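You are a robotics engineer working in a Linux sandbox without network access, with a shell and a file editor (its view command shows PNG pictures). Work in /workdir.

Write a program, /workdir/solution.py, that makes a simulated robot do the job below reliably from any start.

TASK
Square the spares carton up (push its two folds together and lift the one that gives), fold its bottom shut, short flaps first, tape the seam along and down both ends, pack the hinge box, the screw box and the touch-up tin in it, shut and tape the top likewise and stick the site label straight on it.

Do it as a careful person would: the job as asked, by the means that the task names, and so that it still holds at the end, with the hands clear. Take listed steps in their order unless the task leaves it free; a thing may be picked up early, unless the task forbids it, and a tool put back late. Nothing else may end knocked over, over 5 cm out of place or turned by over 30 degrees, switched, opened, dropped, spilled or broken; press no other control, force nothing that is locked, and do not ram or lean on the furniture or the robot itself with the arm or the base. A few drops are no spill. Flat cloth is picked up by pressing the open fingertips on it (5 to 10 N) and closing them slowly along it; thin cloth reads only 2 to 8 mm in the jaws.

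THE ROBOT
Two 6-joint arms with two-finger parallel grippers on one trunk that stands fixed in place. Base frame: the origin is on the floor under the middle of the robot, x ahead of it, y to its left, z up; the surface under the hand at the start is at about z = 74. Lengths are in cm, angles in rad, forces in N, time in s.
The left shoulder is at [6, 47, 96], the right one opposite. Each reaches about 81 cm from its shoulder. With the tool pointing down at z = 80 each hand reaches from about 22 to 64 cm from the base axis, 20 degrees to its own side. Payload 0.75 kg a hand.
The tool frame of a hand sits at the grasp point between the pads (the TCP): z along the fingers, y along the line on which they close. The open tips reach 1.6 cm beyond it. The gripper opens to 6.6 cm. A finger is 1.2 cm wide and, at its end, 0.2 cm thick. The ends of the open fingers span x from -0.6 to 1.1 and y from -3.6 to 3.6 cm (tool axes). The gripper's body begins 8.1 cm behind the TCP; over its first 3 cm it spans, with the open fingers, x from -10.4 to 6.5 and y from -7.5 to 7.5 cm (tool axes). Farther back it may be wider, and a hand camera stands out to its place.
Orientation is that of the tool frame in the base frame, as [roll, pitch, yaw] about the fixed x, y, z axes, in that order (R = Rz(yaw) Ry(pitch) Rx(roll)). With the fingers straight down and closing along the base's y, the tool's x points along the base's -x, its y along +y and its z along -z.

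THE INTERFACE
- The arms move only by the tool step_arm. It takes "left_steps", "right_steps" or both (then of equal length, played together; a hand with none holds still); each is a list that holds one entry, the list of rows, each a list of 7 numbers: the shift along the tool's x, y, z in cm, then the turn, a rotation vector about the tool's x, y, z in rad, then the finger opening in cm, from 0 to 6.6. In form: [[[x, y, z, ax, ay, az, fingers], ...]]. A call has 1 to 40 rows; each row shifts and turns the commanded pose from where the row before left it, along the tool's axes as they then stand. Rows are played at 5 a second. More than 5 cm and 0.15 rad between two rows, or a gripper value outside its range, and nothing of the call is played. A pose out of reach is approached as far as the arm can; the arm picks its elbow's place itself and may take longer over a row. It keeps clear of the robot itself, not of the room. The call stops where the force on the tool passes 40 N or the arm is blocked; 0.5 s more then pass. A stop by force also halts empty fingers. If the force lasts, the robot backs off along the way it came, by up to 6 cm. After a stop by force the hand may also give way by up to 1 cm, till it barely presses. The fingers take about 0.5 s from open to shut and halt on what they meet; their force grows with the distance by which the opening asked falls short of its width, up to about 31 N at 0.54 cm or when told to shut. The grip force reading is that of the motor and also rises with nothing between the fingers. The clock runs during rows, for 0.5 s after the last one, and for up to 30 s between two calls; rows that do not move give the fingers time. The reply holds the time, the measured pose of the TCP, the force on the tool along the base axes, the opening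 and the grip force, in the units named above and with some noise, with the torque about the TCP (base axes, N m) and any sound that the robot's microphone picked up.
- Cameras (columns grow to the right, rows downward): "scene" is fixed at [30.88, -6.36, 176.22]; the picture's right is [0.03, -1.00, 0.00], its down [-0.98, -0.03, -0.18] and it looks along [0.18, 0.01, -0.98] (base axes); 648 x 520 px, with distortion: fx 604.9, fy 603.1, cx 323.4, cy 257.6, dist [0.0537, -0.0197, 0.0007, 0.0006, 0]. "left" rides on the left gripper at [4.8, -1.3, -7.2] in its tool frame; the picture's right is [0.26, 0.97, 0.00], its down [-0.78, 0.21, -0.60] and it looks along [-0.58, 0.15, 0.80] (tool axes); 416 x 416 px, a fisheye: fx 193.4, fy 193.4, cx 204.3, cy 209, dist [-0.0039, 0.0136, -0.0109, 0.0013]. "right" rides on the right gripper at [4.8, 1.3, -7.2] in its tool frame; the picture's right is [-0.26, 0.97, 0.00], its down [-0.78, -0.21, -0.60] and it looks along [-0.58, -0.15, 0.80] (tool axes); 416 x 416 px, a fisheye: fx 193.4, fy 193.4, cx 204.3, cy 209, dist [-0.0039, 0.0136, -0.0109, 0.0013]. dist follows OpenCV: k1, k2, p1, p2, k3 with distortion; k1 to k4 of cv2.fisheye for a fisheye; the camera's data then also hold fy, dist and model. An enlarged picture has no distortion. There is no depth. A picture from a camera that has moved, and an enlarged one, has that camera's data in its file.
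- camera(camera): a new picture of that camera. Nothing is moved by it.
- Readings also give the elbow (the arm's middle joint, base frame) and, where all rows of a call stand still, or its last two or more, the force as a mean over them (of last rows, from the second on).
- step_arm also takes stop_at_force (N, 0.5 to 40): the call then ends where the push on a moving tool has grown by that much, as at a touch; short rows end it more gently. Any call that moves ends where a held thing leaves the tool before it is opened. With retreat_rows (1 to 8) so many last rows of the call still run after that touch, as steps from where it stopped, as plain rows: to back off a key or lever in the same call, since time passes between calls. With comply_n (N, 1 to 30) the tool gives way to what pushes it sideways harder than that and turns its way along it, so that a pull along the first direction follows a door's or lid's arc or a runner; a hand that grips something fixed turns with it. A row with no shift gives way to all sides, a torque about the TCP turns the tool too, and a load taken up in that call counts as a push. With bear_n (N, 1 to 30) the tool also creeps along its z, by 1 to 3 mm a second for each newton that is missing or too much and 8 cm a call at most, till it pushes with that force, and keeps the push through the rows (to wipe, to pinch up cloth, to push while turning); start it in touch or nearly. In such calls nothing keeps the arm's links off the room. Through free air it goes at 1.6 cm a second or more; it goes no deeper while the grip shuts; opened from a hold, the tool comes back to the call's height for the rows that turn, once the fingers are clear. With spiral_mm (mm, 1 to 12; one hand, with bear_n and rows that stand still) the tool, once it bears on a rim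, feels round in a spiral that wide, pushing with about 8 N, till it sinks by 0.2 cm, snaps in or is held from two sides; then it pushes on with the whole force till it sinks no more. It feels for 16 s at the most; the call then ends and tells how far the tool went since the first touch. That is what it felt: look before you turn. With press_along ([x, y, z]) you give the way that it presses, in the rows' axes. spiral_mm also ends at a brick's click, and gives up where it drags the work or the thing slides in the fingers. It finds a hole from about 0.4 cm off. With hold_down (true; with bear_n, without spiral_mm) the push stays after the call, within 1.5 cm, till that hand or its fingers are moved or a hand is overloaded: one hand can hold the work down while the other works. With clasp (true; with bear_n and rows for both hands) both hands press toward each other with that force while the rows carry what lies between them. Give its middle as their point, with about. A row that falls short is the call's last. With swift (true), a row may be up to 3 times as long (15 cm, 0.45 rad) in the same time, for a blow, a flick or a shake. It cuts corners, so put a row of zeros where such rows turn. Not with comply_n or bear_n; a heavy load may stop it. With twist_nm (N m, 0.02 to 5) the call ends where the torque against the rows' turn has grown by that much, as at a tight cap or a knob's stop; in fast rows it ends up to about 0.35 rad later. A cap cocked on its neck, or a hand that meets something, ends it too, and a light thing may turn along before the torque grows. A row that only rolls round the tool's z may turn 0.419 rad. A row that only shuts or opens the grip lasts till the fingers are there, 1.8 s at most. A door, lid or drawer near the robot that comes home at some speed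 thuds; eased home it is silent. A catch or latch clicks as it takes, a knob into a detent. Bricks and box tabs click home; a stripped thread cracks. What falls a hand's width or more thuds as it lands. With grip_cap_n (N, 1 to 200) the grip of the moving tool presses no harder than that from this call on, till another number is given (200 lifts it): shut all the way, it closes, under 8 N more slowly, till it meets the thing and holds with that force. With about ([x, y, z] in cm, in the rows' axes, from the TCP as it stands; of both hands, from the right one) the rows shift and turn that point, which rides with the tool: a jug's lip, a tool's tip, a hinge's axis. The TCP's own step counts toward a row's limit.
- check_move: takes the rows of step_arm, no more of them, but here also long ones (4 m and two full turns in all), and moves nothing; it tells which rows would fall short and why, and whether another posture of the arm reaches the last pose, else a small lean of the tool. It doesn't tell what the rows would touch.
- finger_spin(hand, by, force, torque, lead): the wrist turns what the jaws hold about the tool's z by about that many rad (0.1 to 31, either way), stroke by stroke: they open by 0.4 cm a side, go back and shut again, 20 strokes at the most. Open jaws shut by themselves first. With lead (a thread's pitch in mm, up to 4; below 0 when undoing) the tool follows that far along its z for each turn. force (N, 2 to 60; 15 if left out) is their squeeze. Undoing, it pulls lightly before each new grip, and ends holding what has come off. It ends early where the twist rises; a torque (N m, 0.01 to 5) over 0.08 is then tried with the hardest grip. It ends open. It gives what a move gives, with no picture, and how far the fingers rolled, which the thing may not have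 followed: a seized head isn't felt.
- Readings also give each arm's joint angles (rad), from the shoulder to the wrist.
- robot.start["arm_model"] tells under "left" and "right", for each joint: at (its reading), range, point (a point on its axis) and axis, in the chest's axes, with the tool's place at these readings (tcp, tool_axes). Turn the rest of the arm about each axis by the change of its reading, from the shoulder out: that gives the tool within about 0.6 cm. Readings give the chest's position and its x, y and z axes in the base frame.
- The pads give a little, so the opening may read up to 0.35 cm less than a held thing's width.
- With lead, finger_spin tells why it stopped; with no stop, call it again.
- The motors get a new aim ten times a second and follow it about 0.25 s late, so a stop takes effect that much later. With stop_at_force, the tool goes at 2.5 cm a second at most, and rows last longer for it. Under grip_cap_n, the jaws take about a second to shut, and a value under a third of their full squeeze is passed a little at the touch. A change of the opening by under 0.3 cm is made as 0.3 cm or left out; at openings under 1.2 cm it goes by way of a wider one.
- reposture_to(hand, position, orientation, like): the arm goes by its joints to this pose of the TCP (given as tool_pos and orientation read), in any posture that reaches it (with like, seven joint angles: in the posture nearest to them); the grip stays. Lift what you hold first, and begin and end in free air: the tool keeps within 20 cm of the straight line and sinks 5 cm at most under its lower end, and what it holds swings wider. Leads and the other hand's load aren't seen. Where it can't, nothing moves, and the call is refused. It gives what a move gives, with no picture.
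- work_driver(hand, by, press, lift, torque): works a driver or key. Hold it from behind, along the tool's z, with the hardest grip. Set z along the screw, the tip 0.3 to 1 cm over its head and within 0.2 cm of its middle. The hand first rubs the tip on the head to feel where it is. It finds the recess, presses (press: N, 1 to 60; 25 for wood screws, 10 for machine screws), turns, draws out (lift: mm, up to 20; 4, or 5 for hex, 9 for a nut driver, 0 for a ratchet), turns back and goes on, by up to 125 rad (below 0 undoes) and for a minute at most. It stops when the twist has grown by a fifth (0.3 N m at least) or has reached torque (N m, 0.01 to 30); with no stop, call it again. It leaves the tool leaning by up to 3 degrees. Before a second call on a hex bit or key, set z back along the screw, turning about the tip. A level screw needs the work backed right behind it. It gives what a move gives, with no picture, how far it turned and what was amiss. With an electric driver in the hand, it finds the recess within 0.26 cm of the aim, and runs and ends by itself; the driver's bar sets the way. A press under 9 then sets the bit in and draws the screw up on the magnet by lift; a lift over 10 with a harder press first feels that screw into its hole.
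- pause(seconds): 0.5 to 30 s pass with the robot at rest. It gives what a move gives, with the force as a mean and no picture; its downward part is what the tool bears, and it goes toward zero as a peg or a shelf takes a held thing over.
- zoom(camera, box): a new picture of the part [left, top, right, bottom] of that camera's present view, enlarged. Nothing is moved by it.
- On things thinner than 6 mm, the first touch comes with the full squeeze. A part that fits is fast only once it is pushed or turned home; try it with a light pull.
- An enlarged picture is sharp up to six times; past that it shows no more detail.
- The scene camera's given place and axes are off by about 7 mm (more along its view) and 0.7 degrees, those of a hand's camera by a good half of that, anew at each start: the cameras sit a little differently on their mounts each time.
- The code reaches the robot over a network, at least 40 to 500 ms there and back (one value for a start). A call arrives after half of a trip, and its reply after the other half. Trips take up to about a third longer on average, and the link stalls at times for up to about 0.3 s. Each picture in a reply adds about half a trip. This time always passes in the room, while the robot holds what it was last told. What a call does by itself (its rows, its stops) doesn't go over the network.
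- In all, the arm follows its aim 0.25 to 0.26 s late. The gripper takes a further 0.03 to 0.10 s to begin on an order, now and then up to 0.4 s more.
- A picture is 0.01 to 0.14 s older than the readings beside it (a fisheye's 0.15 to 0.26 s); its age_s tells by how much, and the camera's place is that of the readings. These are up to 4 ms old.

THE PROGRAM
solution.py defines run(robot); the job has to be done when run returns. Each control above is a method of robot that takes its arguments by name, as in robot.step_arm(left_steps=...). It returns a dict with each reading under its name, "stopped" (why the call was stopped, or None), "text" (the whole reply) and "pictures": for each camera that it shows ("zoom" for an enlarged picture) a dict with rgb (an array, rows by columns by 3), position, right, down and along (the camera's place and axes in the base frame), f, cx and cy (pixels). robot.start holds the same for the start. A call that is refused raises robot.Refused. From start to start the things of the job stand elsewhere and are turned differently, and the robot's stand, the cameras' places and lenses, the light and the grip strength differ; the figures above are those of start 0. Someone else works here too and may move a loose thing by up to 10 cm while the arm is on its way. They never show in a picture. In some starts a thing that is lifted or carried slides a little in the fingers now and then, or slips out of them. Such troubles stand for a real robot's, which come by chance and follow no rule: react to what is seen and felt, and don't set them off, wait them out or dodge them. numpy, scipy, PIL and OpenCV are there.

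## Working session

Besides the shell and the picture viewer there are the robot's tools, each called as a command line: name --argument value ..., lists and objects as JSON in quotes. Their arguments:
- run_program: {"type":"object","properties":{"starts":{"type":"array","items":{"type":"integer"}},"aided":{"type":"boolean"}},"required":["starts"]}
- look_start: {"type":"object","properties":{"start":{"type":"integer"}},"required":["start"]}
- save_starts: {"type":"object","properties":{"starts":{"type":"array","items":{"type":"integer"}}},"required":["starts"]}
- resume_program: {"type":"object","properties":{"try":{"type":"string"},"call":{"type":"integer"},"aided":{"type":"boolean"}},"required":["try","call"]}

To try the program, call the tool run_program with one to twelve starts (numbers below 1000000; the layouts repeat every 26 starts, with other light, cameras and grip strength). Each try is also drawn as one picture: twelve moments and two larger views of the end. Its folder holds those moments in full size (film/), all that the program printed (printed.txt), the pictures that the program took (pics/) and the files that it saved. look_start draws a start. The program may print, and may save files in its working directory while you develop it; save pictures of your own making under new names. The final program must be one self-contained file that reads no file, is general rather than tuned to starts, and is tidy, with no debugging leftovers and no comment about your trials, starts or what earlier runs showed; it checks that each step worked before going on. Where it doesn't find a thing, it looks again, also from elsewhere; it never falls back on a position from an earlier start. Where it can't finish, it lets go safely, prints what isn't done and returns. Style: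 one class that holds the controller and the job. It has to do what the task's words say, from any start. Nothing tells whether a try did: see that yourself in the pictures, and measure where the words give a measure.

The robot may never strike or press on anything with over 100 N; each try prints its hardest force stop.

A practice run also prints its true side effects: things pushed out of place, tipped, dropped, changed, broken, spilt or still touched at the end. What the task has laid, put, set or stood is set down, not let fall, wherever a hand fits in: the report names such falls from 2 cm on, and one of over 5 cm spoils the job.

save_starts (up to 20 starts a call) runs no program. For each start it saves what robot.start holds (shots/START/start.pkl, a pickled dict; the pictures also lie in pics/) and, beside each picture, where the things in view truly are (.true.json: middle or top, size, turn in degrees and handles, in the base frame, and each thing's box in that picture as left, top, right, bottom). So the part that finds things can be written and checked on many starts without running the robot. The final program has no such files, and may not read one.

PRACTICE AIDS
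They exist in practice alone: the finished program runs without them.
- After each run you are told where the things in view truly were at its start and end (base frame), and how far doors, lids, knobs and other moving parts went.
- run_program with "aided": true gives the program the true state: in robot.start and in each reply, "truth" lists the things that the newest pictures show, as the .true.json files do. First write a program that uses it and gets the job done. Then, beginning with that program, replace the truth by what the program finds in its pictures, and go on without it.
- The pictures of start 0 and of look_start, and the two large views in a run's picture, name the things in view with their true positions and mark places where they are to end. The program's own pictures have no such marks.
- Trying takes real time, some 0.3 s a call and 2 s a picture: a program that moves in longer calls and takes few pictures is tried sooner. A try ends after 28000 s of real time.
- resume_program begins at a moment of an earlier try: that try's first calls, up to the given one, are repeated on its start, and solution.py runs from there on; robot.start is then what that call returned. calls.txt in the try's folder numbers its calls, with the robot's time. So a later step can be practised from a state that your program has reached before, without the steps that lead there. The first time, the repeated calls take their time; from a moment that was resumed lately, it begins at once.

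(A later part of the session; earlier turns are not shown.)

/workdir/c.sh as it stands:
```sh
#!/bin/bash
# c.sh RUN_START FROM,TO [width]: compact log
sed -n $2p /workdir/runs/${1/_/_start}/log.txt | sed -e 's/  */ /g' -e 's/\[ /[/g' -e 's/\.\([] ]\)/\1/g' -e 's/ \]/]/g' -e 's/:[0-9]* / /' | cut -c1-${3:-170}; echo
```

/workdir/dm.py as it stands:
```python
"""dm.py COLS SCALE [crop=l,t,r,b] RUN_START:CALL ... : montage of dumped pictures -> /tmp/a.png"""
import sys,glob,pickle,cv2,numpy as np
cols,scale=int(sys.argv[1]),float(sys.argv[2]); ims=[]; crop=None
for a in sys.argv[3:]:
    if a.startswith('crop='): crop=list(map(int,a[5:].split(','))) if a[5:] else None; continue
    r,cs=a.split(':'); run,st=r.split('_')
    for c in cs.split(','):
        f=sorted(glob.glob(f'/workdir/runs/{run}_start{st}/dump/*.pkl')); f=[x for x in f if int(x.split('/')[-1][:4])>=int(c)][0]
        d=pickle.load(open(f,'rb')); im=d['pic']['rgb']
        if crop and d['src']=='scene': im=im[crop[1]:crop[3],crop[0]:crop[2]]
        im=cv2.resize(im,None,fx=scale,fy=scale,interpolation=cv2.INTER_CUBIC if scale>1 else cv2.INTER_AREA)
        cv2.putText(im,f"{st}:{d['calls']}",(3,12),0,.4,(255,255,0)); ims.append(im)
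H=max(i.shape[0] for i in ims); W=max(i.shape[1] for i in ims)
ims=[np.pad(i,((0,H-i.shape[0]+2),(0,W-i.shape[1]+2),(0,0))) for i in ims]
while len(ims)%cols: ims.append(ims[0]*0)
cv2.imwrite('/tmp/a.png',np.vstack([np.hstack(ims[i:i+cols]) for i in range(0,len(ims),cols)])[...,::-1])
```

View /tmp/a.png

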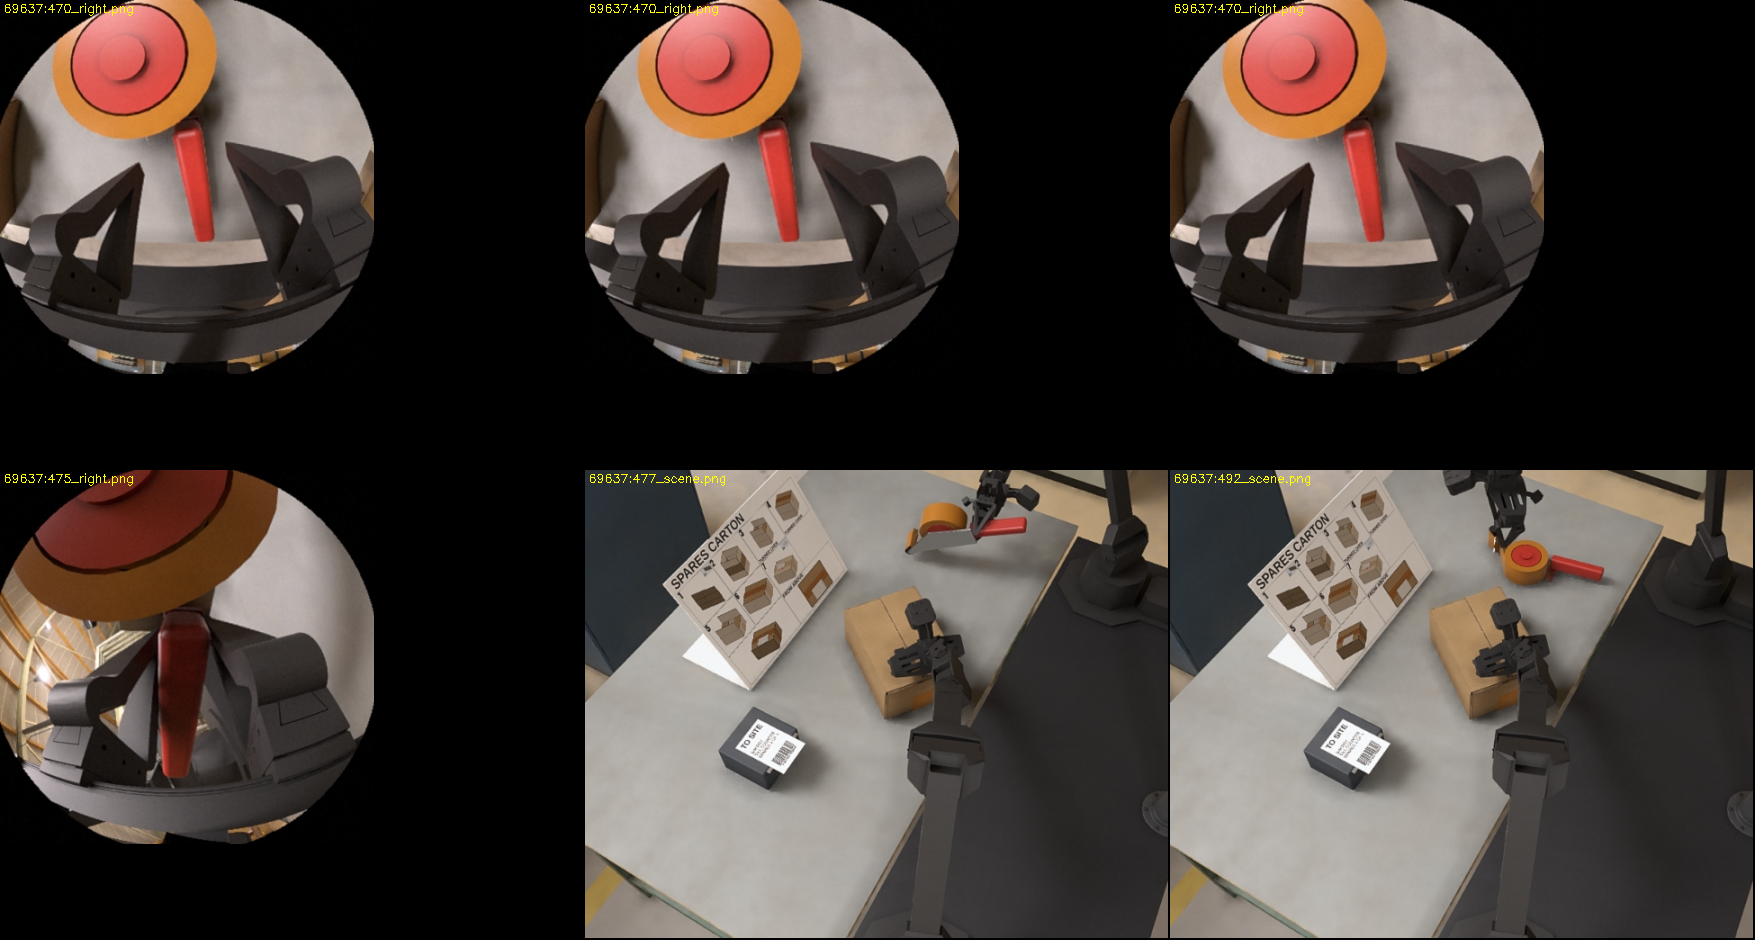

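```bash
cd /workdir; ls runs/126_start69637/dump | awk -F_ '$1>464 && $1<495' | tr '\n' ' '; python3 dm.py 3 0.8 126_69637:467,468,470,476,477,493
```

```text
0467_right.pkl 0468_scene.pkl 0470_scene.pkl 0475_left.pkl 0476_right.pkl 0477_scene.pkl 0479_left.pkl 0480_right.pkl 0481_scene.pkl 0485_right.pkl 0487_left.pkl 0488_right.pkl 0489_scene.pkl 0490_scene.pkl 0492_right.pkl 0493_scene.pkl 
```

View /tmp/a.png

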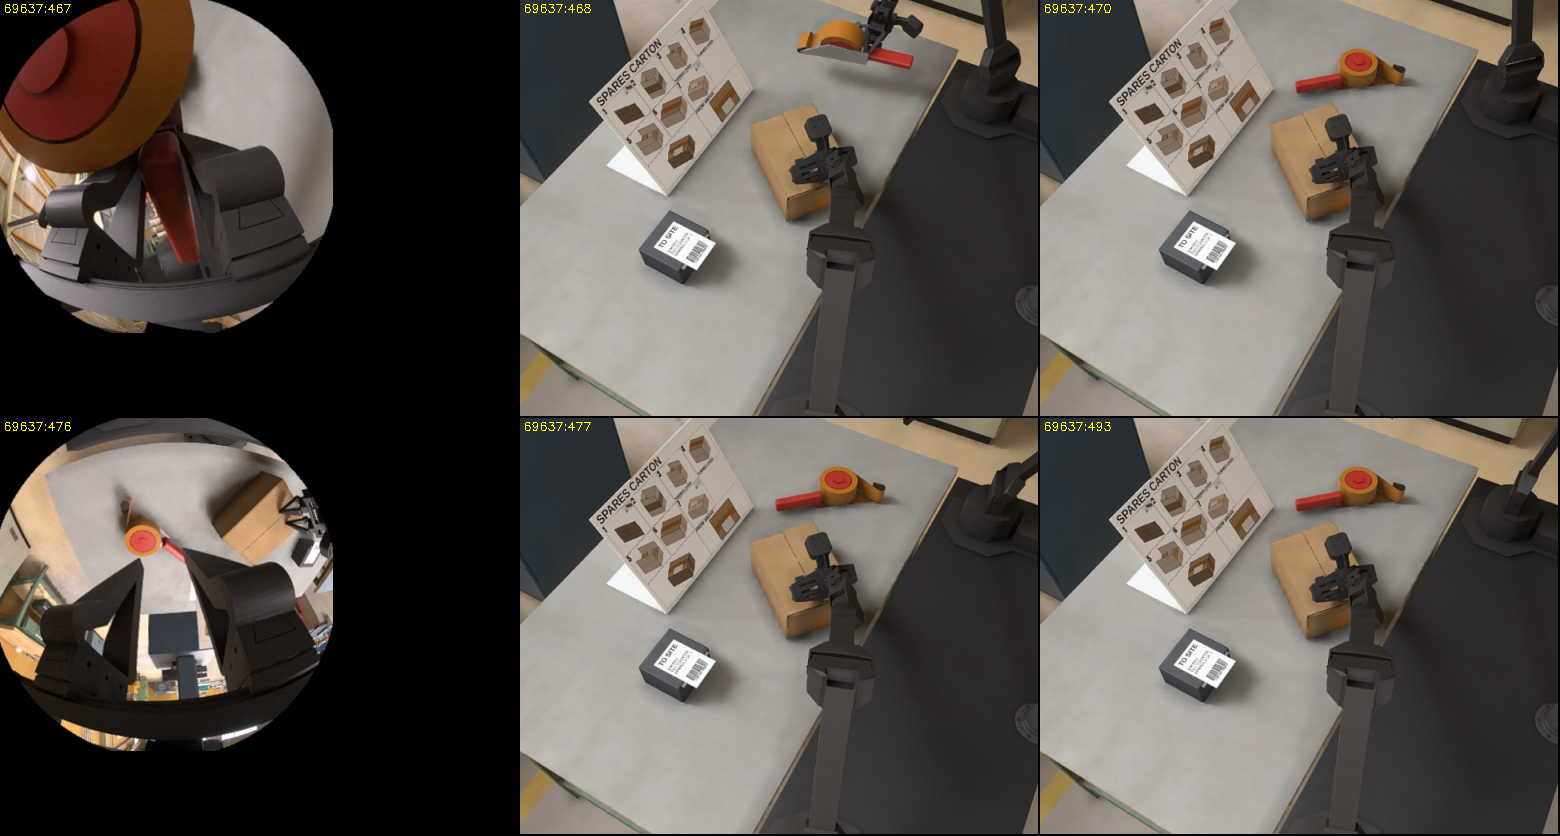

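```bash
cd /workdir; grep -n "== 6t\|== 7\|TROUBLE" runs/126_start30288/log.txt | cut -c1-200; n=$(grep -n "== 6t" runs/126_start30288/log.txt | cut -d: -f1); ./c.sh 126_30288 $n,$((n+135)) 190
```

```text
164:== 6t call 178 t 364
172:TROUBLE a move ended early: stopped in row 3 (right hand): the force on the tool changed by as much as was asked; the commanded pose now lies on the row's line, as far along as the tool got [('tap
314:TROUBLE the tape does not take [('tape', 2062)]
345:TROUBLE a move ended early: stopped in row 3 (right hand): the force on the tool changed by as much as was asked; the commanded pose now lies on the row's line, as far along as the tool got [('tap
445:== 7 call 373 t 738
452:TROUBLE a move ended early: stopped in row 39 (right hand): the held thing left the tool; the commanded pose is now the measured one [('check_tape', 2080), ('lay_gun_aside', 2075), ('lay_gun_down'
464:TROUBLE the work is out of reach [('check_tape', 2081), ('taped', 2097)]
476:TROUBLE the work is out of reach [('check_tape', 2081), ('taped', 2097)]
488:TROUBLE the work is out of reach [('check_tape', 2081), ('taped', 2097)]
== 6t call 178 t 364
[179] tape L p[32.7 -7.7 94.6] e[-0.1 -0.1 -0.1] F[-0 -2 30] w4.58
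[180] take_gun R p[53.5 -48.4 86] e[0.1 0.2 -0.3] F[1 -0 2] w5.5
[181] take_gun R p[53.3 -48.5 82.4] e[-0 0.1 0.1] F[1 0 2] w5.5
 find gun share [0.79 0.79] [57.1 -47.1 -2.5] true [57.1 -46.8 -2]
[183] take_gun R p[53.4 -48.7 82.3] e[-0.1 0.1 -0] F[-6 0 1] w5.5
 NOTE 184 stopped in row 3 (right hand) the force on the tool changed by as much as was asked; the commanded pose now lies on the row's line, as far along as the tool got
[184] take_gun R p[54 -48.8 80] e[0 0 0] F[0 -0 3] w5.5
TROUBLE a move ended early stopped in row 3 (right hand): the force on the tool changed by as much as was asked; the commanded pose now lies on the row's line, as far along as the tool got [
 T bbf=89 fbf=90 lbf=90 rbf=90 btf=-0 ltf=0 bw=91 lw=89 rw=89 | spares [32.8, -18.2, 87.6] y-32.0 t90 | inside [37.4, -10.9, 92.1] y-32.0 tNone
[186] let_go R p[54.4 -48.9 80] e[0.4 -0 -0] F[-3 0 5] w5.49
[187] let_go R p[54.6 -49 80] e[0.6 -0.2 -0.1] F[0 0 8] w6.48
[188] let_go R p[54.3 -48.9 86.4] e[0.4 -0.1 0.3] F[1 0 -3] w6.5
[189] let_go R p[30.7 -41.9 110.5] e[-0.6 -0.2 -0.9] F[5 -0 2] w6.5
[190] inspect R p[40.3 -16.9 109.1] e[0.1 0.3 0] F[-5 -5 -4] w6.5
 find inverted share [0.86] [37.6 -11 147.5 89.1 90 90 90 90] true [37.4 -10.9 148 88.6 89.7 89.7 89.4 88.9]
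 confirm lit card 9999
 confirm lit card 9999
 seam right [5.05 -0.12 0]
 seam scene [2.71 0.12 0]
[194] tape L p[32.8 -7.7 94.8] e[-0 -0.1 0.1] F[-0 -1 3] w4.58
[195] take_gun R p[53.4 -48.6 86] e[-0.1 0.1 -0.3] F[1 -0 2] w5.49
[196] take_gun R p[53.5 -48.8 82.4] e[-0 -0 0.1] F[0 -0 2] w5.49
 find gun share [0.83] [58 -47 -3.1] true [58.1 -46.7 -3]
[198] take_gun R p[54.5 -48.4 82.3] e[0.1 0.2 0] F[-6 -0 1] w5.49
[199] take_gun R p[54.4 -48.4 76.2] e[-0.1 0.1 -0.1] F[-3 0 3] w5.49
[200] take_gun R p[54.4 -48.3 76.2] e[-0.1 0.2 -0.1] F[-2 1 3] w2.22
[201] take_gun R p[46.9 -48.7 90.5] e[0 -0.1 0.3] F[6 2 -8] w2.18 roller [-43.5 19.3 2.7] aim [-43.4 19.1 2.3] s-6
 slip [0.42 0.46 0.48 0.48 0.46 0.21] roller [0.49 0 -2.83] swing 9.2
 gun in hand (age 0) centre [0.3 0.3 0.8] handle [0.2 0.3 0.6] pivot -0.8
 style {'near' (0, 0), 'heel': 0, 'far': (165, 0)}
[204] tape R p[42.7 -39.5 125.7] e[-0.1 -0.2 -0.2] F[4 2 -0] w2.18 roller [-30.7 33.5 24.4] aim [-30.7 33.3 24.5] s23
[206] tape R p[66.3 -28.1 91.7] e[-0.3 0.2 -1.3] F[-8 -1 -2] w2.18 roller [-15.7 0.2 -6.1] aim [-16 -0 -5] s154
 slip [0.98 0.98 0.98 0.98 0.98 0.33] roller [0.42 0 -2.31] swing 8.7
 gun in hand (age 0) centre [0 -0 -1] handle [-0.1 -0 -1.1] pivot -0.1
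 style {'near' (0, 0), 'heel': 0, 'far': (165, 0)}
[209] lay_tape R p[65.7 -27.3 90.4] e[-0.1 0 -0] F[1 1 -2] w2.18 roller [-14.3 0.1 -4.6] aim [-14.4 0 -4.7] s162
 NOTE 210 heard rip
[210] lay_tape R p[65.1 -26.4 89.6] e[-0.1 0.6 -0.1] F[3 -2 -2] w2.18 roller [-13.2 -0.2 -4.5] aim [-13.6 0 -4.5] s165
 cell 2 0 0 0 rip
 NOTE 211 heard rip
[211] lay_tape R p[65.1 -26.3 91.7] e[-0.1 0.7 -0.1] F[14 -2 -10] w2.18 roller [-13.2 -0.2 -2.7] aim [-13.6 -0 -2.3] s164
 cell 3 0 0 0 rip
 NOTE 212 heard rip
[212] lay_tape R p[65 -26.3 93.6] e[-0.2 0.7 -0.1] F[13 -2 -8] w2.18 roller [-13.1 -0.2 -0.7] aim [-13.6 0 -0.4] s164
 cell 4 0 0 0 rip
[213] lay_tape R p[51 -17.7 112.9] e[0.2 -0 -0.3] F[8 2 -4] w2.18 roller [-11.5 0 2.1] aim [-11.2 0 2.4] s90
 NOTE 214 heard rip
[214] lay_tape R p[51.1 -18.3 111.1] e[0.7 -0.8 -1] F[1 -2 -2] w2.18 roller [-13 0.7 0.1] aim [-10.9 0 1.3] s86
 cell 6 0 0 0 rip
[215] lay_tape R p[49.2 -17.4 110.6] e[1.3 -1.4 -1.6] F[12 -1 -4] w2.21 roller [-12.1 1.2 -0.4] aim [-8.5 0 1.3] s83
 NOTE 216 heard rip
[216] lay_tape R p[49 -17.3 111.1] e[1 -1.4 -1.1] F[5 -1 -8] w2.22
 NOTE 217 heard rip
[217] lay_tape R p[48.7 -17.2 110.2] e[1.2 -1.5 -2] F[11 -0 -4] w2.19 roller [-11.5 1.4 -0.8] aim [-7.9 -0 1.3] s83
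 cell 7 1 0 0 rip rip
[218] lay_tape R p[47 -16 110.4] e[1.6 -1.6 -1.8] F[12 -1 -5] w2.27 roller [-10.1 1.4 -0.6] aim [-6.3 -0 1.3] s81
 NOTE 219 heard rip
[219] lay_tape R p[46.7 -15.9 111.2] e[1.3 -1.6 -1.1] F[6 -3 -8] w2.27
 NOTE 220 heard rip
[220] lay_tape R p[46 -14.8 110.2] e[0.9 -0.7 -2.1] F[9 2 -6] w2.18 roller [-7.1 0.9 -0.7] aim [-4.7 -0 1.5] s85
 cell 8 1 0 0 rip rip
[221] lay_tape R p[44.3 -13.9 110.5] e[1.1 -1 -1.9] F[10 1 -5] w2.18 roller [-7 1.1 -0.5] aim [-4.2 0 1.3] s80
[222] lay_tape R p[44.1 -13.9 111.1] e[0.9 -1 -1.2] F[5 0 -9] w2.18
[223] lay_tape R p[44 -13.9 110.3] e[1.3 -1.2 -2.1] F[10 2 -4] w2.18 roller [-6.9 1.4 -0.7] aim [-3.7 0 1.3] s79
 NOTE 224 heard rip
[224] lay_tape R p[43.9 -13.8 111.1] e[1.1 -1.2 -1.2] F[6 -1 -8] w2.18
[225] lay_tape R p[43.4 -14.9 110.4] e[1.3 -1.3 -2] F[10 1 -4] w2.19 roller [-6.9 2.5 -0.7] aim [-3.7 1.1 1.3] s79
 cell 9 2 1.1 0 rip
[226] lay_tape R p[41.9 -13.9 110.5] e[1.5 -1.5 -1.9] F[12 1 -5] w2.22 roller [-6 2.5 -0.5] aim [-2.2 1.1 1.3] s77
[227] lay_tape R p[41.6 -13.8 111.1] e[1.3 -1.4 -1.3] F[7 -1 -8] w2.22
 NOTE 228 heard rip
[228] lay_tape R p[41.5 -13.6 110.3] e[1.6 -1.4 -2.1] F[11 1 -4] w2.22 roller [-5.4 2.5 -0.7] aim [-1.4 1.1 1.3] s77
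 cell 10 1 1.1 1 rip
[229] lay_tape L p[33.1 -8.5 97.8] e[0.2 -0.9 3.1] F[1 -1 -3] w4.58
[230] lay_tape L p[39.4 -0.6 103.5] e[0.6 -0.7 5.3] F[0 -1 3] w0.0
[231] lay_tape L p[39 -3.4 95.6] e[0.7 -0.1 1] F[-2 5 4] w0.0
[232] lay_tape L p[39 -3.3 94.8] e[0.7 -0 0.2] F[0 -0 16] w0.0
[233] lay_tape R p[39.9 -12.3 110.4] e[1.7 -1.3 -2] F[12 2 -4] w2.35 roller [-3.7 2.4 -0.5] aim [0.4 1.1 1.3] s76
[234] lay_tape R p[39.6 -12.3 111.1] e[1.5 -1.3 -1.3] F[9 -2 -7] w2.34
[235] lay_tape R p[38.1 -11.1 113.2] e[0.4 -0.4 0.8] F[2 2 10] w2.18 roller [1.9 0.8 2.2] aim [2.6 1 1.5] s86
[236] lay_tape R p[37.9 -10.9 113.2] e[0.1 -0.2 0.8] F[1 0 2] w2.18
[237] lay_tape R p[37.2 -11.7 113.3] e[0.1 -0 0.9] F[3 3 11] w2.18 roller [-0 1.8 2.2] aim [0.3 2.2 1.3] s79
[238] lay_tape R p[37.2 -11.7 113.3] e[0 -0 0.9] F[1 2 3] w2.18
 NOTE 239 heard rip
[239] lay_tape R p[38.4 -9.9 113.3] e[0.1 -0.1 0.9] F[3 2 13] w2.18 roller [-0.3 -0.4 2.2] aim [0.3 -0 1.3] s79
 cell 15 3 0.0 0 rip
[240] lay_tape R p[36.9 -9.1 113.3] e[0.4 -0.4 0.9] F[3 2 8] w2.18 roller [0.2 -0.1 2.2] aim [1.8 -0 1.3] s75
 NOTE 241 heard rip
[241] lay_tape R p[36.6 -9 113.3] e[0.1 -0.3 0.9] F[2 0 2] w2.18
 NOTE 242 heard rip
[242] lay_tape R p[36.5 -8.8 113.2] e[0.4 -0.4 0.8] F[4 2 10] w2.18 roller [0.5 -0.1 2.2] aim [2.3 0 1.3] s74
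 cell 16 1 0.0 0 rip rip
 NOTE 243 heard rip
[243] lay_tape R p[34.6 -7.5 113.2] e[0.3 -0.3 0.8] F[2 2 8] w2.18 roller [2.5 -0 2.2] aim [3.8 0 1.3] s73
 cell 17 0 0.0 0 rip
 NOTE 244 heard rip
[244] lay_tape R p[32.8 -6.4 113] e[0.7 -0.6 0.6] F[2 -2 8] w2.19 roller [3.5 0 2.1] aim [5.8 0 1.3] s70
 cell 18 0 0.0 0 rip
 NOTE 245 heard rip
[245] lay_tape R p[30.5 -4.4 112.7] e[0.6 -0 0.4] F[-1 -4 8] w2.21 roller [5.9 -0.4 1.9] aim [7.8 0 1.3] s68
 cell 19 0 0.0 0 rip
 NOTE 246 heard rip
[246] lay_tape R p[28.2 -3 112.6] e[0.5 -0 0.4] F[0 -4 7] w2.21 roller [8.2 -0.4 1.9] aim [10 -0 1.3] s66
 cell 20 0 0.0 0 rip
 NOTE 247 heard rip
[247] lay_tape R p[26.2 -1.6 112.4] e[0.6 0 0.3] F[1 -4 5] w2.21 roller [10 -0.5 1.9] aim [11.8 -0 1.3] s64
 cell 21 0 0.0 0 rip
[248] lay_tape L p[39.1 -3.2 94.6] e[0.8 0.1 0] F[3 0 22] w0.0 R p[11.7 8.1 93.4] e[1.1 0.3 0.5] F[1 -6 5] w2.18 roller [13.8 -0.5 0.9] aim [14.6 0 -0.9] s-12
[249] lay_tape R p[13.1 7.3 93.7] e[1.6 0 0.8] F[-4 6 -3] w2.18 roller [12.2 -0.4 0.7] aim [13.6 -0 -1.3] s-10
[250] lay_tape R p[13.1 7.3 93.7] e[1.6 0 0.8] F[2 -0 -0] w2.19
[251] lay_tape R p[13 7.5 93.2] e[1.5 0.2 0.8] F[-4 -2 10] w2.21 roller [12.4 -0.5 0.9] aim [13.6 -0 -1.8] s-12
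[252] lay_tape R p[13 7.6 93.2] e[1.5 0.3 0.8] F[2 -0 7] w2.21
[253] lay_tape R p[13.2 6.3 93.1] e[2.3 -0 0.7] F[-3 -2 9] w2.22 roller [11.7 0.8 0.8] aim [13.6 1.1 -1.6] s-13
[254] lay_tape R p[13.1 6.4 93] e[2.3 0 0.5] F[4 -3 7] w2.24
[255] lay_tape R p[14 8.3 93.2] e[1.9 0.1 0.7] F[-5 -1 7] w2.22 roller [12 -1.6 0.9] aim [13.6 -1.1 -1.5] s-12
[256] lay_tape R p[13.9 8.3 93.1] e[1.9 0.1 0.6] F[2 -4 5] w2.22
[257] lay_tape R p[13.7 7.3 93.3] e[2.2 0 0.8] F[-4 -1 10] w2.19 roller [11.8 -0.4 1.1] aim [13.6 0 -1.5] s-13
[258] lay_tape R p[13.7 7.4 93.2] e[2.2 0.1 0.7] F[3 -1 7] w2.21
 NOTE 259 heard rip
[259] lay_tape R p[12.9 5.9 93.3] e[2.3 -0.1 0.9] F[-4 3 8] w2.21 roller [11.6 1.3 0.8] aim [13.6 1.6 -1.8] s-12
 cell 23 5 1.6 0 rip
[260] lay_tape R p[13.1 5.9 93.8] e[2.2 0 0.8] F[-3 8 -0] w2.22 roller [11.5 1.1 0.2] aim [13.6 1.6 -3.1] s-9
[261] lay_tape R p[13 5.9 93.8] e[2.1 0 0.8] F[4 1 1] w2.26
[262] lay_tape R p[12.7 5.9 93.7] e[1.9 0 1.2] F[-5 4 4] w2.21 roller [11.8 1.3 0.3] aim [13.5 1.6 -3.4] s-9
[263] lay_tape R p[12.7 6 93.7] e[1.9 0.2 1.2] F[2 1 4] w2.26
[264] lay_tape R p[11.8 5 93.6] e[1.5 0.2 1.1] F[-7 5 3] w2.22 roller [12.1 2.2 0.1] aim [13.6 2.7 -3.6] s-9
[265] lay_tape R p[11.8 5.1 93.6] e[1.5 0.2 1.1] F[1 1 4] w2.26
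[266] lay_tape R p[13.3 6.9 93.6] e[1.8 0.1 1.1] F[-6 4 3] w2.22 roller [11.9 0.1 -0] aim [13.5 0.5 -3.4] s-8
[267] lay_tape R p[13.3 6.9 93.7] e[1.8 0.1 1.2] F[2 -0 6] w2.26
[268] lay_tape R p[13.3 5.8 93.7] e[2.5 0 1.2] F[-6 6 3] w2.21 roller [11.3 1.1 0.4] aim [13.5 1.6 -3.4] s-9
[269] lay_tape R p[13.2 5.9 93.7] e[2.4 0.1 1.2] F[4 0 5] w2.24
[270] lay_tape R p[12.2 4.6 93.5] e[2.2 0.1 1.1] F[-6 6 4] w2.22 roller [11.6 2.8 0.1] aim [13.6 3.2 -3.6] s-9
[271] lay_tape R p[12.2 4.6 93.5] e[2.2 0.2 1.1] F[2 2 4] w2.26
[272] lay_tape R p[14.2 7.1 93.7] e[2.5 -0 1.2] F[-6 6 3] w2.21 roller [11.2 -0.4 0.2] aim [13.5 0 -3.4] s-9
 cell 24 6 None 0
```

```bash
cd /workdir; ./c.sh 126_30288 314,372 170;  ./c.sh 126_30288 438,470 200
```

```text
TROUBLE the tape does not take [('tape', 2062)]
 T bbf=90 fbf=90 lbf=90 rbf=90 btf=1 ltf=-0 bw=90 lw=90 rw=90 | spares [29.0, -12.7, 87.6] y-18.0 t90 | inside [31.7, -4.4, 92.1] y-18.0 tNone
[287] let_go R p[13 7.1 93.8] e[0.9 0.2 1.1] F[-1 2 1] w2.32
[288] let_go R p[13 7.1 93.8] e[0.9 0.2 1.1] F[0 1 2] w2.32
[289] let_go R p[10.7 4.7 95.6] e[0.5 0 -0.1] F[-0 6 -7] w2.3 roller [13.2 2.8 -0.8] aim [13.8 3 -1.8] s0
 NOTE 292 heard snap
[292] lay_gun_down R p[40.4 -34.3 133.8] e[0 -0 -0.1] F[2 1 -6] w2.18 roller [-27.6 29.6 48.1] aim [-27.6 29.5 48.1] s-42
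[294] lay_gun_down R p[45.8 -48.7 89.1] e[-0.4 -0.1 -0.9] F[-1 -1 -2] w2.18 roller [-43.6 19.9 -0.5] aim [-43.8 19.7 0.9] s2
[295] lay_gun_down R p[54.5 -48.4 77.1] e[0.5 -0.2 0.5] F[-7 -0 0] w2.19 roller [-52.1 18.4 -14.2] aim [-51.6 18.5 -15] s-1
[296] lay_gun_down R p[54.6 -48.3 76.8] e[0.6 -0.1 0.5] F[-2 -0 1] w2.19
[297] lay_gun_down R p[54.6 -48.3 76.8] e[0.7 -0.1 0.5] F[-3 -1 2] w3.79
[298] lay_gun_down R p[54.3 -48.3 86.6] e[0.4 -0.1 0.7] F[1 0 -4] w3.79
[299] let_go R p[31 -41.6 111.3] e[-0.2 0.1 -0] F[5 -0 2] w3.79
[300] inspect R p[40.6 -16.8 109] e[0.3 0.1 -0.1] F[-4 -4 -4] w6.59
 find inverted share [0.13 0.98] [31.8 -4.4 161.2 90.6 90 90 90 90] true [31.7 -4.5 162 90.6 90 90 90.1 90.3]
 confirm lit card 9787
 confirm lit card 9999
 seam right [1.66 -2.82 1.25]
 seam scene [1.53 0 0]
[304] tape L p[39.1 -3.1 94.6] e[0.7 0.1 0] F[2 -1 24] w0.0
[305] take_gun R p[54.5 -48.4 86] e[0.2 -0.1 -0.3] F[-2 -0 1] w5.49
[306] take_gun R p[54.5 -48.3 82.4] e[0.1 -0.1 0.1] F[-0 1 2] w5.49
 find gun share [0.84] [59.7 -47.7 -7.2] true [59.6 -47.4 -7]
[308] take_gun R p[31 -41.2 111.4] e[-0.2 0.6 0] F[4 1 3] w5.49
 find gun share [0.97] [59.4 -47.6 -7.1] true [59.6 -47.4 -7]
[311] take_gun R p[56.1 -48.9 86.6] e[0.2 -0 0.3] F[-7 0 -0] w5.49
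[312] take_gun R p[55.9 -49 82.2] e[0.1 -0 -0.1] F[1 0 2] w5.49
 find gun share [0.89] [59.8 -47.8 -7.3] true [59.6 -47.4 -7]
[314] take_gun R p[56.1 -49 82.3] e[-0.1 0.1 -0] F[-6 1 0] w5.49
 NOTE 315 stopped in row 3 (right hand) the force on the tool changed by as much as was asked; the commanded pose now lies on the row's line, as far along as the tool got
[315] take_gun R p[56.6 -49.1 80] e[0 0 0] F[0 -1 4] w5.49
TROUBLE a move ended early stopped in row 3 (right hand): the force on the tool changed by as much as was asked; the commanded pose now lies on the row's line, as far alo
 T bbf=90 fbf=90 lbf=90 rbf=90 btf=1 rtf=-0 bw=89 lw=91 rw=91 | spares [29.0, -12.7, 87.6] y-18.0 t90 | inside [31.7, -4.5, 92.1] y-18.0 tNone
[317] let_go R p[57.2 -49.1 79.9] e[0.6 -0 -0] F[-1 -0 8] w5.47
[318] let_go R p[57.2 -49.2 79.9] e[0.6 -0.1 -0.1] F[-1 0 2] w6.48
[319] let_go R p[57 -49.1 86.3] e[0.5 0 0.3] F[1 -1 -3] w6.48
[320] let_go R p[30.6 -41.8 110.2] e[-0.6 -0 -1.1] F[3 0 2] w6.48
[321] inspect R p[35.5 -9.8 109.1] e[-0.1 0 -0] F[-4 -5 -4] w6.48
 find inverted share [0.93] [31.8 -4.5 161.1 90.9 90 90 90 90] true [31.8 -4.5 162 90.6 90 90 90 90.3]
 confirm lit card 9676
 confirm lit card 9999
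 seam right [1.44 -0.06 0]
 seam scene [1.56 0 0]
[325] tape L p[39.1 -3.2 94.7] e[0.7 0 0.1] F[2 -2 2] w0.0
[326] take_gun R p[56.2 -48.7 85.8] e[0 0.4 -0.5] F[2 0 2] w5.47
[327] take_gun R p[56.2 -49.1 82.4] e[0 0 0.1] F[1 0 2] w5.47
 find gun share [0.8 0.79] [60.5 -47.8 -7.6] true [60.6 -47.4 -7]
[329] take_gun R p[56.8 -49.2 82.3] e[-0 -0.1 0] F[-8 -0 0] w5.47
[330] take_gun R p[56.8 -49.1 76.3] e[-0.1 -0 0] F[1 -1 2] w5.47
[331] take_gun R p[56.8 -48.9 76.2] e[-0.1 0.1 -0.1] F[-2 1 5] w2.26
[332] take_gun R p[46.8 -48.8 90.4] e[-0.1 0.1 0.2] F[6 1 -8] w2.18 roller [-45.5 34.4 2.6] aim [-45.6 34.5 2.3] s-5
 slip [0.58 0.54 0.54 0.6 0.39 0.17] roller [0.47 0 -1.39] swing 4.7
 gun in hand (age 0) centre [0.2 0.3 0.7] handle [0.2 0.2 0.6] pivot -1.0
 style {'near' (0, 0), 'heel': 0, 'far': (165, 8)}
[336] tape R p[42.4 -38.8 125] e[-0.3 0.2 -0.3] F[-3 -1 -6] w2.18 roller [-27.7 43.6 23] aim [-27.9 43.7 23.3] s37
[338] tape R p[63 -16.9 91.7] e[-0.1 -0.1 -1.2] F[-8 -2 -2] w2.18 roller [-15.8 0.3 -6.1] aim [-16 -0 -5] s153
 slip [0.75 0.55 0.55 0.55 0.58 0.25] roller [1.1 0 -1.31] swing 5.5
 gun in hand (age 0) centre [0.1 -0.1 -1] handle [0.1 -0.1 -0.9] pivot 0.3
 style {'near' (0, 0), 'heel': 0, 'far': (165, 8)}

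[370] lay_tape R p[14.4 3.1 105.7] e[0.4 0.1 0.1] F[-2 7 -6] w2.19 roller [12.7 -0 -4.9] aim [13.4 0 -5.2] s60
 NOTE 371 heard snap
[371] lay_tape R p[8.7 5.1 119.7] e[-0.2 0.3 -0.1] F[-1 1 -8] w2.19 roller [19.2 -0.1 8.9] aim [19 0 9] s62
 cell 27 0 0 0 snap
[372] lay_tape L p[31.3 2.9 94.7] e[0.6 -0.2 0.1] F[-1 4 3] w0.0
[373] lay_tape L p[30.5 6.4 98.2] e[0.2 -0 -0.1] F[4 -4 -0] w0.0
 T bbf=90 fbf=90 lbf=90 rbf=90 btf=-0 bw=89 lw=91 rw=91 | spares [33.6, -12.1, 87.6] y-3.0 t90 | inside [34.0, -3.4, 92.1] y-3.0 tNone
== 7 call 373 t 738
#### 7 check_tape t=738 cpu=31 mem=219
 slip [0.55 0.55 0.53 0.4 0.22 0.32] roller [1.09 0 0.34] swing -0.8
 gun in hand (age 0) centre [0.1 -0 -0] handle [0.1 0.2 -0.3] pivot -1.4
[376] lay_gun_down R p[41 -36 133.4] e[0.1 -0.4 -0.3] F[4 2 -2] w2.19 roller [-28.4 43.3 41.4] aim [-28.1 43 41.7] s-26
 NOTE 378 stopped in row 39 (right hand) the held thing left the tool; the commanded pose is now the measured one
[378] lay_gun_down R p[45.6 -48.2 90] e[0 0 0] F[-1 -0 -1] w0.0 roller [-45.5 33.7 1] aim [-45.5 33.7 1] s-1
TROUBLE a move ended early stopped in row 39 (right hand): the held thing left the tool; the commanded pose is now the measured one [('check_tape', 2080), ('lay_gun_aside', 2075), ('lay_gun_down', 202
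 T bbf=90 fbf=90 lbf=90 rbf=90 btf=-0 bw=89 lw=91 rw=91 | spares [33.6, -12.1, 87.6] y-3.0 t90 | inside [34.0, -3.4, 92.1] y-3.0 tNone
[380] let_go L p[30.5 6.5 98.1] e[0 0.2 0] F[4 -5 -1] w0.0 R p[45.5 -48.2 90.1] e[-0.1 -0 0.1] F[1 -0 -0] w0.0
[381] let_go L p[30.5 6.6 98.2] e[0 0.2 0] F[-0 0 1] w3.01 R p[45.4 -48.2 90] e[-0.2 -0 0] F[-0 0 2] w3.01
[382] let_go L p[30.1 8.6 103.3] e[-0.1 0.2 -0.1] F[-1 -0 -4] w3.01
[383] let_go L p[31.1 42.1 111] e[-0 0.2 0] F[-1 0 -4] w3.01
[384] let_go R p[46 -45.3 94.3] e[-0 0.1 0.4] F[-0 -0 -4] w3.01
[385] let_go R p[31 -41.8 111.5] e[-0.2 -0.1 0.1] F[4 0 4] w3.01
 find gun FAILED share [0 0.16] [60.5 -47.8 -7.6] true [62.2 -66.3 54]
 identify inverted [('inverted', np.float64(0.71)), ('inverted', np.float64(0.95))] [34 -3.4 177.5 90.6 90 90 90 90] true [34 -3.4 177 90.6 90 90 89.9 90.3]
[390] taped L p[12.6 -2.6 103] e[-0.6 -0.1 -0.6] F[0 7 -3] w6.59
 tight taped r0reach=-3.1
TROUBLE the work is out of reach [('check_tape', 2081), ('taped', 2097)]
 T bbf=90 fbf=90 lbf=90 rbf=90 btf=-0 ftf=2 ltf=0 bw=89 lw=91 rw=91 | spares [33.6, -12.1, 87.6] y-3.0 t90 | inside [34.0, -3.4, 92.1] y-3.0 tNone
[392] let_go L p[13.4 -2.6 103] e[0.2 -0.1 -0.6] F[-1 -0 -0] w6.59 R p[31.3 -41.8 111.4] e[-0 -0.1 0.1] F[4 -0 3] w3.01
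[393] let_go L p[13.4 -2.6 103] e[0.2 -0.1 -0.6] F[-1 -2 0] w6.59 R p[31.3 -41.9 111.4] e[0 -0.1 0] F[0 -0 0] w4.0
[394] let_go L p[11.7 -1.7 109.2] e[0.1 0.3 0.2] F[-0 3 -3] w6.59
[395] let_go L p[31.2 42.2 110.9] e[0.1 0.2 -0.1] F[3 -1 2] w6.59
[396] let_go R p[30.7 -41.9 117.2] e[-0 -0 -0.1] F[-3 -0 -5] w4.0
```

```bash
cd /workdir; grep -h "changed by as much" runs/1[0-2]*_start*/log.txt | grep -c NOTE; grep -l "changed by as much" runs/*_start*/log.txt | tail -30; echo; grep -c "left the tool" runs/1[0-2]*_start*/log.txt | grep -v ":0"; grep -H "TROUBLE.*left the tool" runs/1[0-2]*_start*/log.txt | sed -e 's/the commanded pose is now the measured one//' -e 's/TROUBLE a move ended early: stopped in//' | cut -c1-200
```

```text
3
runs/005_start3/log.txt
runs/110_start140/log.txt
runs/126_start30288/log.txt

runs/101_start33/log.txt:2
runs/101_start39/log.txt:2
runs/104_start33/log.txt:2
runs/104_start50/log.txt:2
runs/110_start130/log.txt:2
runs/110_start134/log.txt:6
runs/110_start140/log.txt:2
runs/115_start146/log.txt:4
runs/115_start149/log.txt:4
runs/121_start154/log.txt:2
runs/121_start155/log.txt:2
runs/121_start162/log.txt:4
runs/126_start30288/log.txt:2
runs/126_start43989/log.txt:2
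runs/126_start69637/log.txt:2
runs/101_start33/log.txt: row 3 (right hand): the held thing left the tool;  [('let_go', 2122), ('lay_gun_down', 2003), ('travel', 1278)]
runs/101_start39/log.txt: row 4 (left hand): the held thing left the tool;  [('make_room', 1751), ('park', 1812), ('put', 1795)]
runs/104_start33/log.txt: row 5 (left hand): the held thing left the tool;  [('pack', 1959), ('pick', 1774)]
runs/104_start50/log.txt: row 1 (right hand): the held thing left the tool;  [('put_gun_back', 2046), ('lay_gun_down', 1991)]
runs/110_start130/log.txt: row 12 (right hand): the held thing left the tool;  [('tape', 2036), ('take_gun', 1980)]
runs/110_start134/log.txt: row 5 (left hand): the held thing left the tool;  [('make_room', 1734), ('pick', 1774)]
runs/110_start134/log.txt: row 17 (right hand): the held thing left the tool;  [('tape', 2036), ('take_gun', 1980)]
runs/110_start134/log.txt: row 6 (right hand): the held thing left the tool;  [('put_gun_back', 2055), ('lay_gun_down', 2000)]
runs/110_start140/log.txt: row 5 (left hand): the held thing left the tool;  [('pack', 1966), ('pick', 1774)]
runs/115_start146/log.txt: row 35 (right hand): the held thing left the tool;  [('lay_gun_aside', 2055), ('lay_gun_down', 2000), ('travel', 1292)]
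runs/115_start146/log.txt: row 7 (left hand): the held thing left the tool;  [('pack', 1964), ('approach', 1615), ('travel', 1292)]
runs/115_start149/log.txt: row 5 (left hand): the held thing left the tool;  [('pack', 1963), ('pick', 1769)]
runs/115_start149/log.txt: row 37 (right hand): the held thing left the tool;  [('lay_gun_aside', 2055), ('lay_gun_down', 2000), ('travel', 1292)]
runs/121_start154/log.txt: row 6 (left hand): the held thing left the tool;  [('pack', 1967), ('pick', 1773)]
runs/121_start155/log.txt: row 5 (left hand): the held thing left the tool;  [('make_room', 1733), ('pick', 1773)]
runs/121_start162/log.txt: row 3 (left hand): the held thing left the tool;  [('make_room', 1733), ('park', 1799), ('put', 1782)]
runs/121_start162/log.txt: row 6 (left hand): the held thing left the tool;  [('pack', 1967), ('pick', 1773)]
runs/126_start30288/log.txt: row 39 (right hand): the held thing left the tool;  [('check_tape', 2080), ('lay_gun_aside', 2075), ('lay_gun_down', 2020), ('travel', 1309)]
runs/126_start43989/log.txt: row 5 (left hand): the held thing left the tool;  [('make_room', 1749), ('pick', 1789)]
runs/126_start69637/log.txt: row 10 (right hand): the held thing left the tool;  [('tape', 2057), ('travel', 1307), ('travel', 1309)]
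```

```bash
cd /workdir; diff src_121/60_job.py src/60_job.py | grep '^<' | cut -c1-200; echo; cat src/45_planning.py; grep -n "^TWISTS\|^ROLLS\|^NEAR_GUN\|^FIXED\|^LIMITS\|^REST\|^GUN_BALLS" -A1 src/*.py | grep -v "^src/x_" | cut -c1-220; grep -n "def peering" -A 12 src/25_scripts.py
```

```text
<                 ('flip', lambda spot: sliding(at['shut', 'inverted'], spot) + flipping(spot, spot), (40, -10, 175)),
<             room = min(outline[:, 0].min() - self.edges[0], self.edges[1] - outline[:, 1].max(),
<         self.carry('crease', splay=18)  # a long flap that leans in would lock the short ones
<         if not (self.taped(self.locate(self.state)) or self.taped(self.inspect(0, 0))):
<             raise RuntimeError('the tape is not on the seam')
<     def taped(self, spot):
<         """Whether one of the latest views shows a browner band along the seam of the carton at this spot."""
<         points = app(placed(spot, RIM[self.state]), grid(np.arange(-11, 12), (-1.2, 1.2, -5, 5), 0))
<         for view in self.latest:
<             maps, weights = self.overhead([view], points, ['rosy'])
<             contrast = (maps['rosy'] @ (0.5, 0.5, -0.5, -0.5))[weights[0].min(axis=1) > 1]
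<             if len(contrast) > 7 and np.median(contrast) > 0.022:
<                 return True
<         return False
< 
<                  ('lay the gun aside', self.lay_gun_aside), ('turn the carton over', self.turn_over),
<                  ('fold the short top flaps', self.fold_shorts), ('shut and tape the top', self.shut), ('lay the gun aside', self.lay_gun_aside),


    # ------------------------------------------------------------ planning

    def trace(self, script):
        """Follows a script on paper: the postures for its free steps, what each pose has to spare (cm) and the balls that it sweeps."""
        postures, spares, swept = {}, [], []
        for hand in HANDS:
            runs, jaw, load = [], self.jaw[hand], self.load[hand]
            for number, step in enumerate(script):
                jaw, poses = step.get('jaws', {}).get(hand, jaw), step.get(hand, [])
                for T in [poses] if isinstance(poses, np.ndarray) else poses:
                    load = step.get('load', load)
                    if step.get('free') or not runs:
                        runs.append((number, []))
                    runs[-1][1].append((inv(footing(hand, self.errors[hand])) @ T, jaw, load))
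            for number, run in runs:
                qs, spare = self.chain(hand, [T for T, _, _ in run], 0)
                if min(spare) < 1:
                    qs, spare = max((qs, spare), self.chain(hand, [T for T, _, _ in run], 1), key=lambda option: np.minimum(option[1], 1).sum())
                postures[number] = qs[0]
                for room, q, (_, jaw, load) in zip(spare, qs, run):
                    swept.append(self.balls(hand, q, jaw, load))
                    spares.append(min(room, strength(hand, q, load['weight']), gap(swept[-1][:HAND_BALLS], STAND['plate']) + 0.9))
        swept += [np.insert(step['passes'], 3, step.get('sway', 0), axis=1) for step in script if 'passes' in step]
        return postures, spares, swept

    def chain(self, hand, poses, flipped):
        qs, spare = [ik(hand, poses[0], flipped)[0]], []
        for T in poses:
            q, reach = ik_near(hand, T, qs[-1])
            qs.append(q)
            bend = (q[4] - np.array([0, self.errors[hand][4]])) * (-1 if flipped else 1)
            wrist = min(np.interp(bend.min(), (-2, 0.07, 0.14, 0.27, 2), (-40, 0.6, 1.3, 2, 40)), 2.5 * (math.pi - abs(q[3] - qs[-2][3])))
            spare.append(min(reach + 0.3, 25 * self.room(hand, q), wrist))
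        return qs[1:], spare

    def margins(self, script, names):
        """All that a script has to spare: in reach, which weighs most, from these obstacles and on the table's top."""
        _, spares, swept = self.trace(script)
        starts, balls = np.cumsum([0] + [len(b) for b in swept[:-1]]), np.vstack(swept)
        clear = np.min([gaps(balls, obstacle) for name, obstacle in (self.obstacles | self.planned).items() if name in names], axis=0)
        support = [step['rests'][:, 0].min() - self.edges[0] + 3.5 for step in script if 'rests' in step]
        return np.r_[np.minimum(spares, 4 * np.array(spares) - 4.4), np.minimum.reduceat(clear, starts), support]

    def arrange(self, script, usual):
        """The values (x, y, yaw, ...) near the usual ones that leave the script most room."""
        def values(x):
            return np.array(usual) + (x - 10) * np.array([2, 2, 4, 2, 2, 2])[:len(x)]

        def shortfalls(x):
            return np.r_[np.maximum(0, 2 - self.margins(script(values(x)), FIXED)) ** 1.5, 0.1 * (x - 10)]
        results = []
        for first in ((0, 0), (-2, -2), (0, -3), (-1, 2), (0, 4)):
            results.append(least_squares(shortfalls, 10 + np.pad(first, (0, len(usual) - 2)), diff_step=0.003, x_scale=0.1,
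                                         xtol=0.003, ftol=0.02, max_nfev=12))
            if results[-1].fun.max() < 2.5:
                break
        return values(min(results, key=lambda result: result.cost).x)

    def choose(self, script, options, names):
        """The first of the options that leaves the script room enough, else the one that leaves most; and that room."""
        best = (math.inf,)
        for option in options:
            margins = self.margins(script(*option), names)
            if margins.min() > 0.8:
                return option, margins.min()
            best = min(best, ((np.maximum(0, 1.5 - margins) ** 6).sum(), option, margins.min()), key=lambda entry: entry[0])
        return best[1:]

    def best(self, script, options, names=('plate', 'label', 'leaflet')):
        return script(*self.choose(script, options, names)[0])

    def play(self, script, first=0, last=None):
        """Carries out a script, or this part of it."""
        postures, spares, _ = self.trace(script)
        if min(spares, default=1) < 0.6:
            raise RuntimeError('the work is out of reach')
        shifts = dict.fromkeys(HANDS, 0 * Z)
        for number, step in list(enumerate(script))[first:last]:
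            hand = 'left' if 'left' in step else 'right'
            self.load[hand] = step.get('load', self.load[hand])
            if step.get('free'):
                jaw = step.get('jaws', self.jaw)[hand]
                if jaw != self.jaw[hand] or np.abs(postures[number] - self.q[hand]) @ SWEEP > 5:
                    self.travel(hand, postures[number], jaw)
            else:
                self.move(**{key: [shifted(T, shifts[key]) for T in np.reshape(value, (-1, 4, 4))] if key in HANDS else value
                             for key, value in step.items() if key not in REMARKS})
            self.settle(*step.get('settle', ()))
            for hand in step.get('feel', ()):
                shifts[hand] = (self.tool(hand) - self.aim(hand))[2, 3] * Z
                if shifts[hand][2] > 0.4:
                    raise RuntimeError(f'the {hand} hand did not come down to the table')
            if any(not 0.05 < self.width(hand) < 0.9 for hand in step.get('holding', ())):
                raise RuntimeError('a flap is not in the jaws')
src/10_geom.py:133:LIMITS = np.array([[-3.05, 3.05], [-1.815, 1.2217], [0.035, 3.106], [-3.054, 3.054], [-1.8326, 2.199], [-3.054, 3.054]])
src/10_geom.py-134-STIFFNESS = np.array([72.0, 320.0, 260.0, 75.0, 100.0, 12.0])  # N m per rad
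--
src/10_geom.py:238:FIXED = ('plate', 'label', 'leaflet', 'gun')  # what the work has to keep clear of
src/10_geom.py-239-NO_LOAD = {'balls': np.zeros((0, 4)), 'point': np.array([0, 0, 1.6]), 'weight': 0.0, 'middle': np.zeros(3), 'dip': 1.1}
src/10_geom.py:240:REST = np.array([0.2, -0.45, 1.85, 0.0, 1.55, 0.0])
src/10_geom.py-241-
--
src/25_scripts.py:12:GUN_BALLS = np.array([(3.65, 0.9, 2.9, 6), (10.5, -2.5, 2.9, 2.9), (14.1, -5.2, 1.5, 1.4), (14.1, -5.2, 4.7, 1.4), (-13.5, -1.75, 2.8, 1.9)])
src/25_scripts.py-13-LABEL_LOAD = dict(NO_LOAD, balls=np.array([(x, -0.27 * z, z, 1.8) for z in (5, 10) for x in (-2.5, 2.5, 2 + z / 2)]))
--
src/25_scripts.py:15:ROLLS = (72, -72, 62, -62, 50, -50)  # how far the gun may be rolled before it is lifted
src/25_scripts.py:16:TWISTS = (0, 5, -5, 10, -10, 15, -15)  # and how far it may be turned on the table
src/25_scripts.py-17-DRAGS = [({'left': (left, 9.5, 0.9), 'right': (right, -17, 1.3)}, lean) for lean in (15, 28, 40) for right in (6, -2) for left in (-11, -6, 0)]
src/25_scripts.py:18:NEAR_GUN = ('plate', 'carton', 'leaflet')
src/25_scripts.py-19-DEEPEST = {'inverted': 135, 'upright': 127}  # how far the short flaps can be bent in
src/25_scripts.py:20:RESTING = {state: 0.56 * (angle - 9.5) for state, angle in DEEPEST.items()}  # and where they spring back to
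src/25_scripts.py-21-TAILS = {'inverted': 5.2, 'upright': 4.0}  # how far down the near end the tape gun's roller goes
356:def peering(hand, rim, swing):
357-    """Aims a hand's camera at the end of the carton on its side, from so far round towards its shoulder."""
358-    place = app(rim, [12.2 * SIDE[hand], 0, -3])
359-    way = rim[:3, :3] @ Rz(-swing) @ [SIDE[hand] * cos(55), 0, sin(55)]
360-    return [{hand: tip_at(place, axes(-way, shoulder(hand) - place), (2.5, 0, 16)), 'jaws': {hand: 6.6}, 'free': True}]
361-
362-
363-def gun_grip(turn=0):
364-    """The hand on the gun's handle, close to the roll, in the gun's frame."""
365-    return pose(HANDLE, Rz(turn) @ Rx(180))
366-
367-
368-def tipped(spot, roll, up=0):
```

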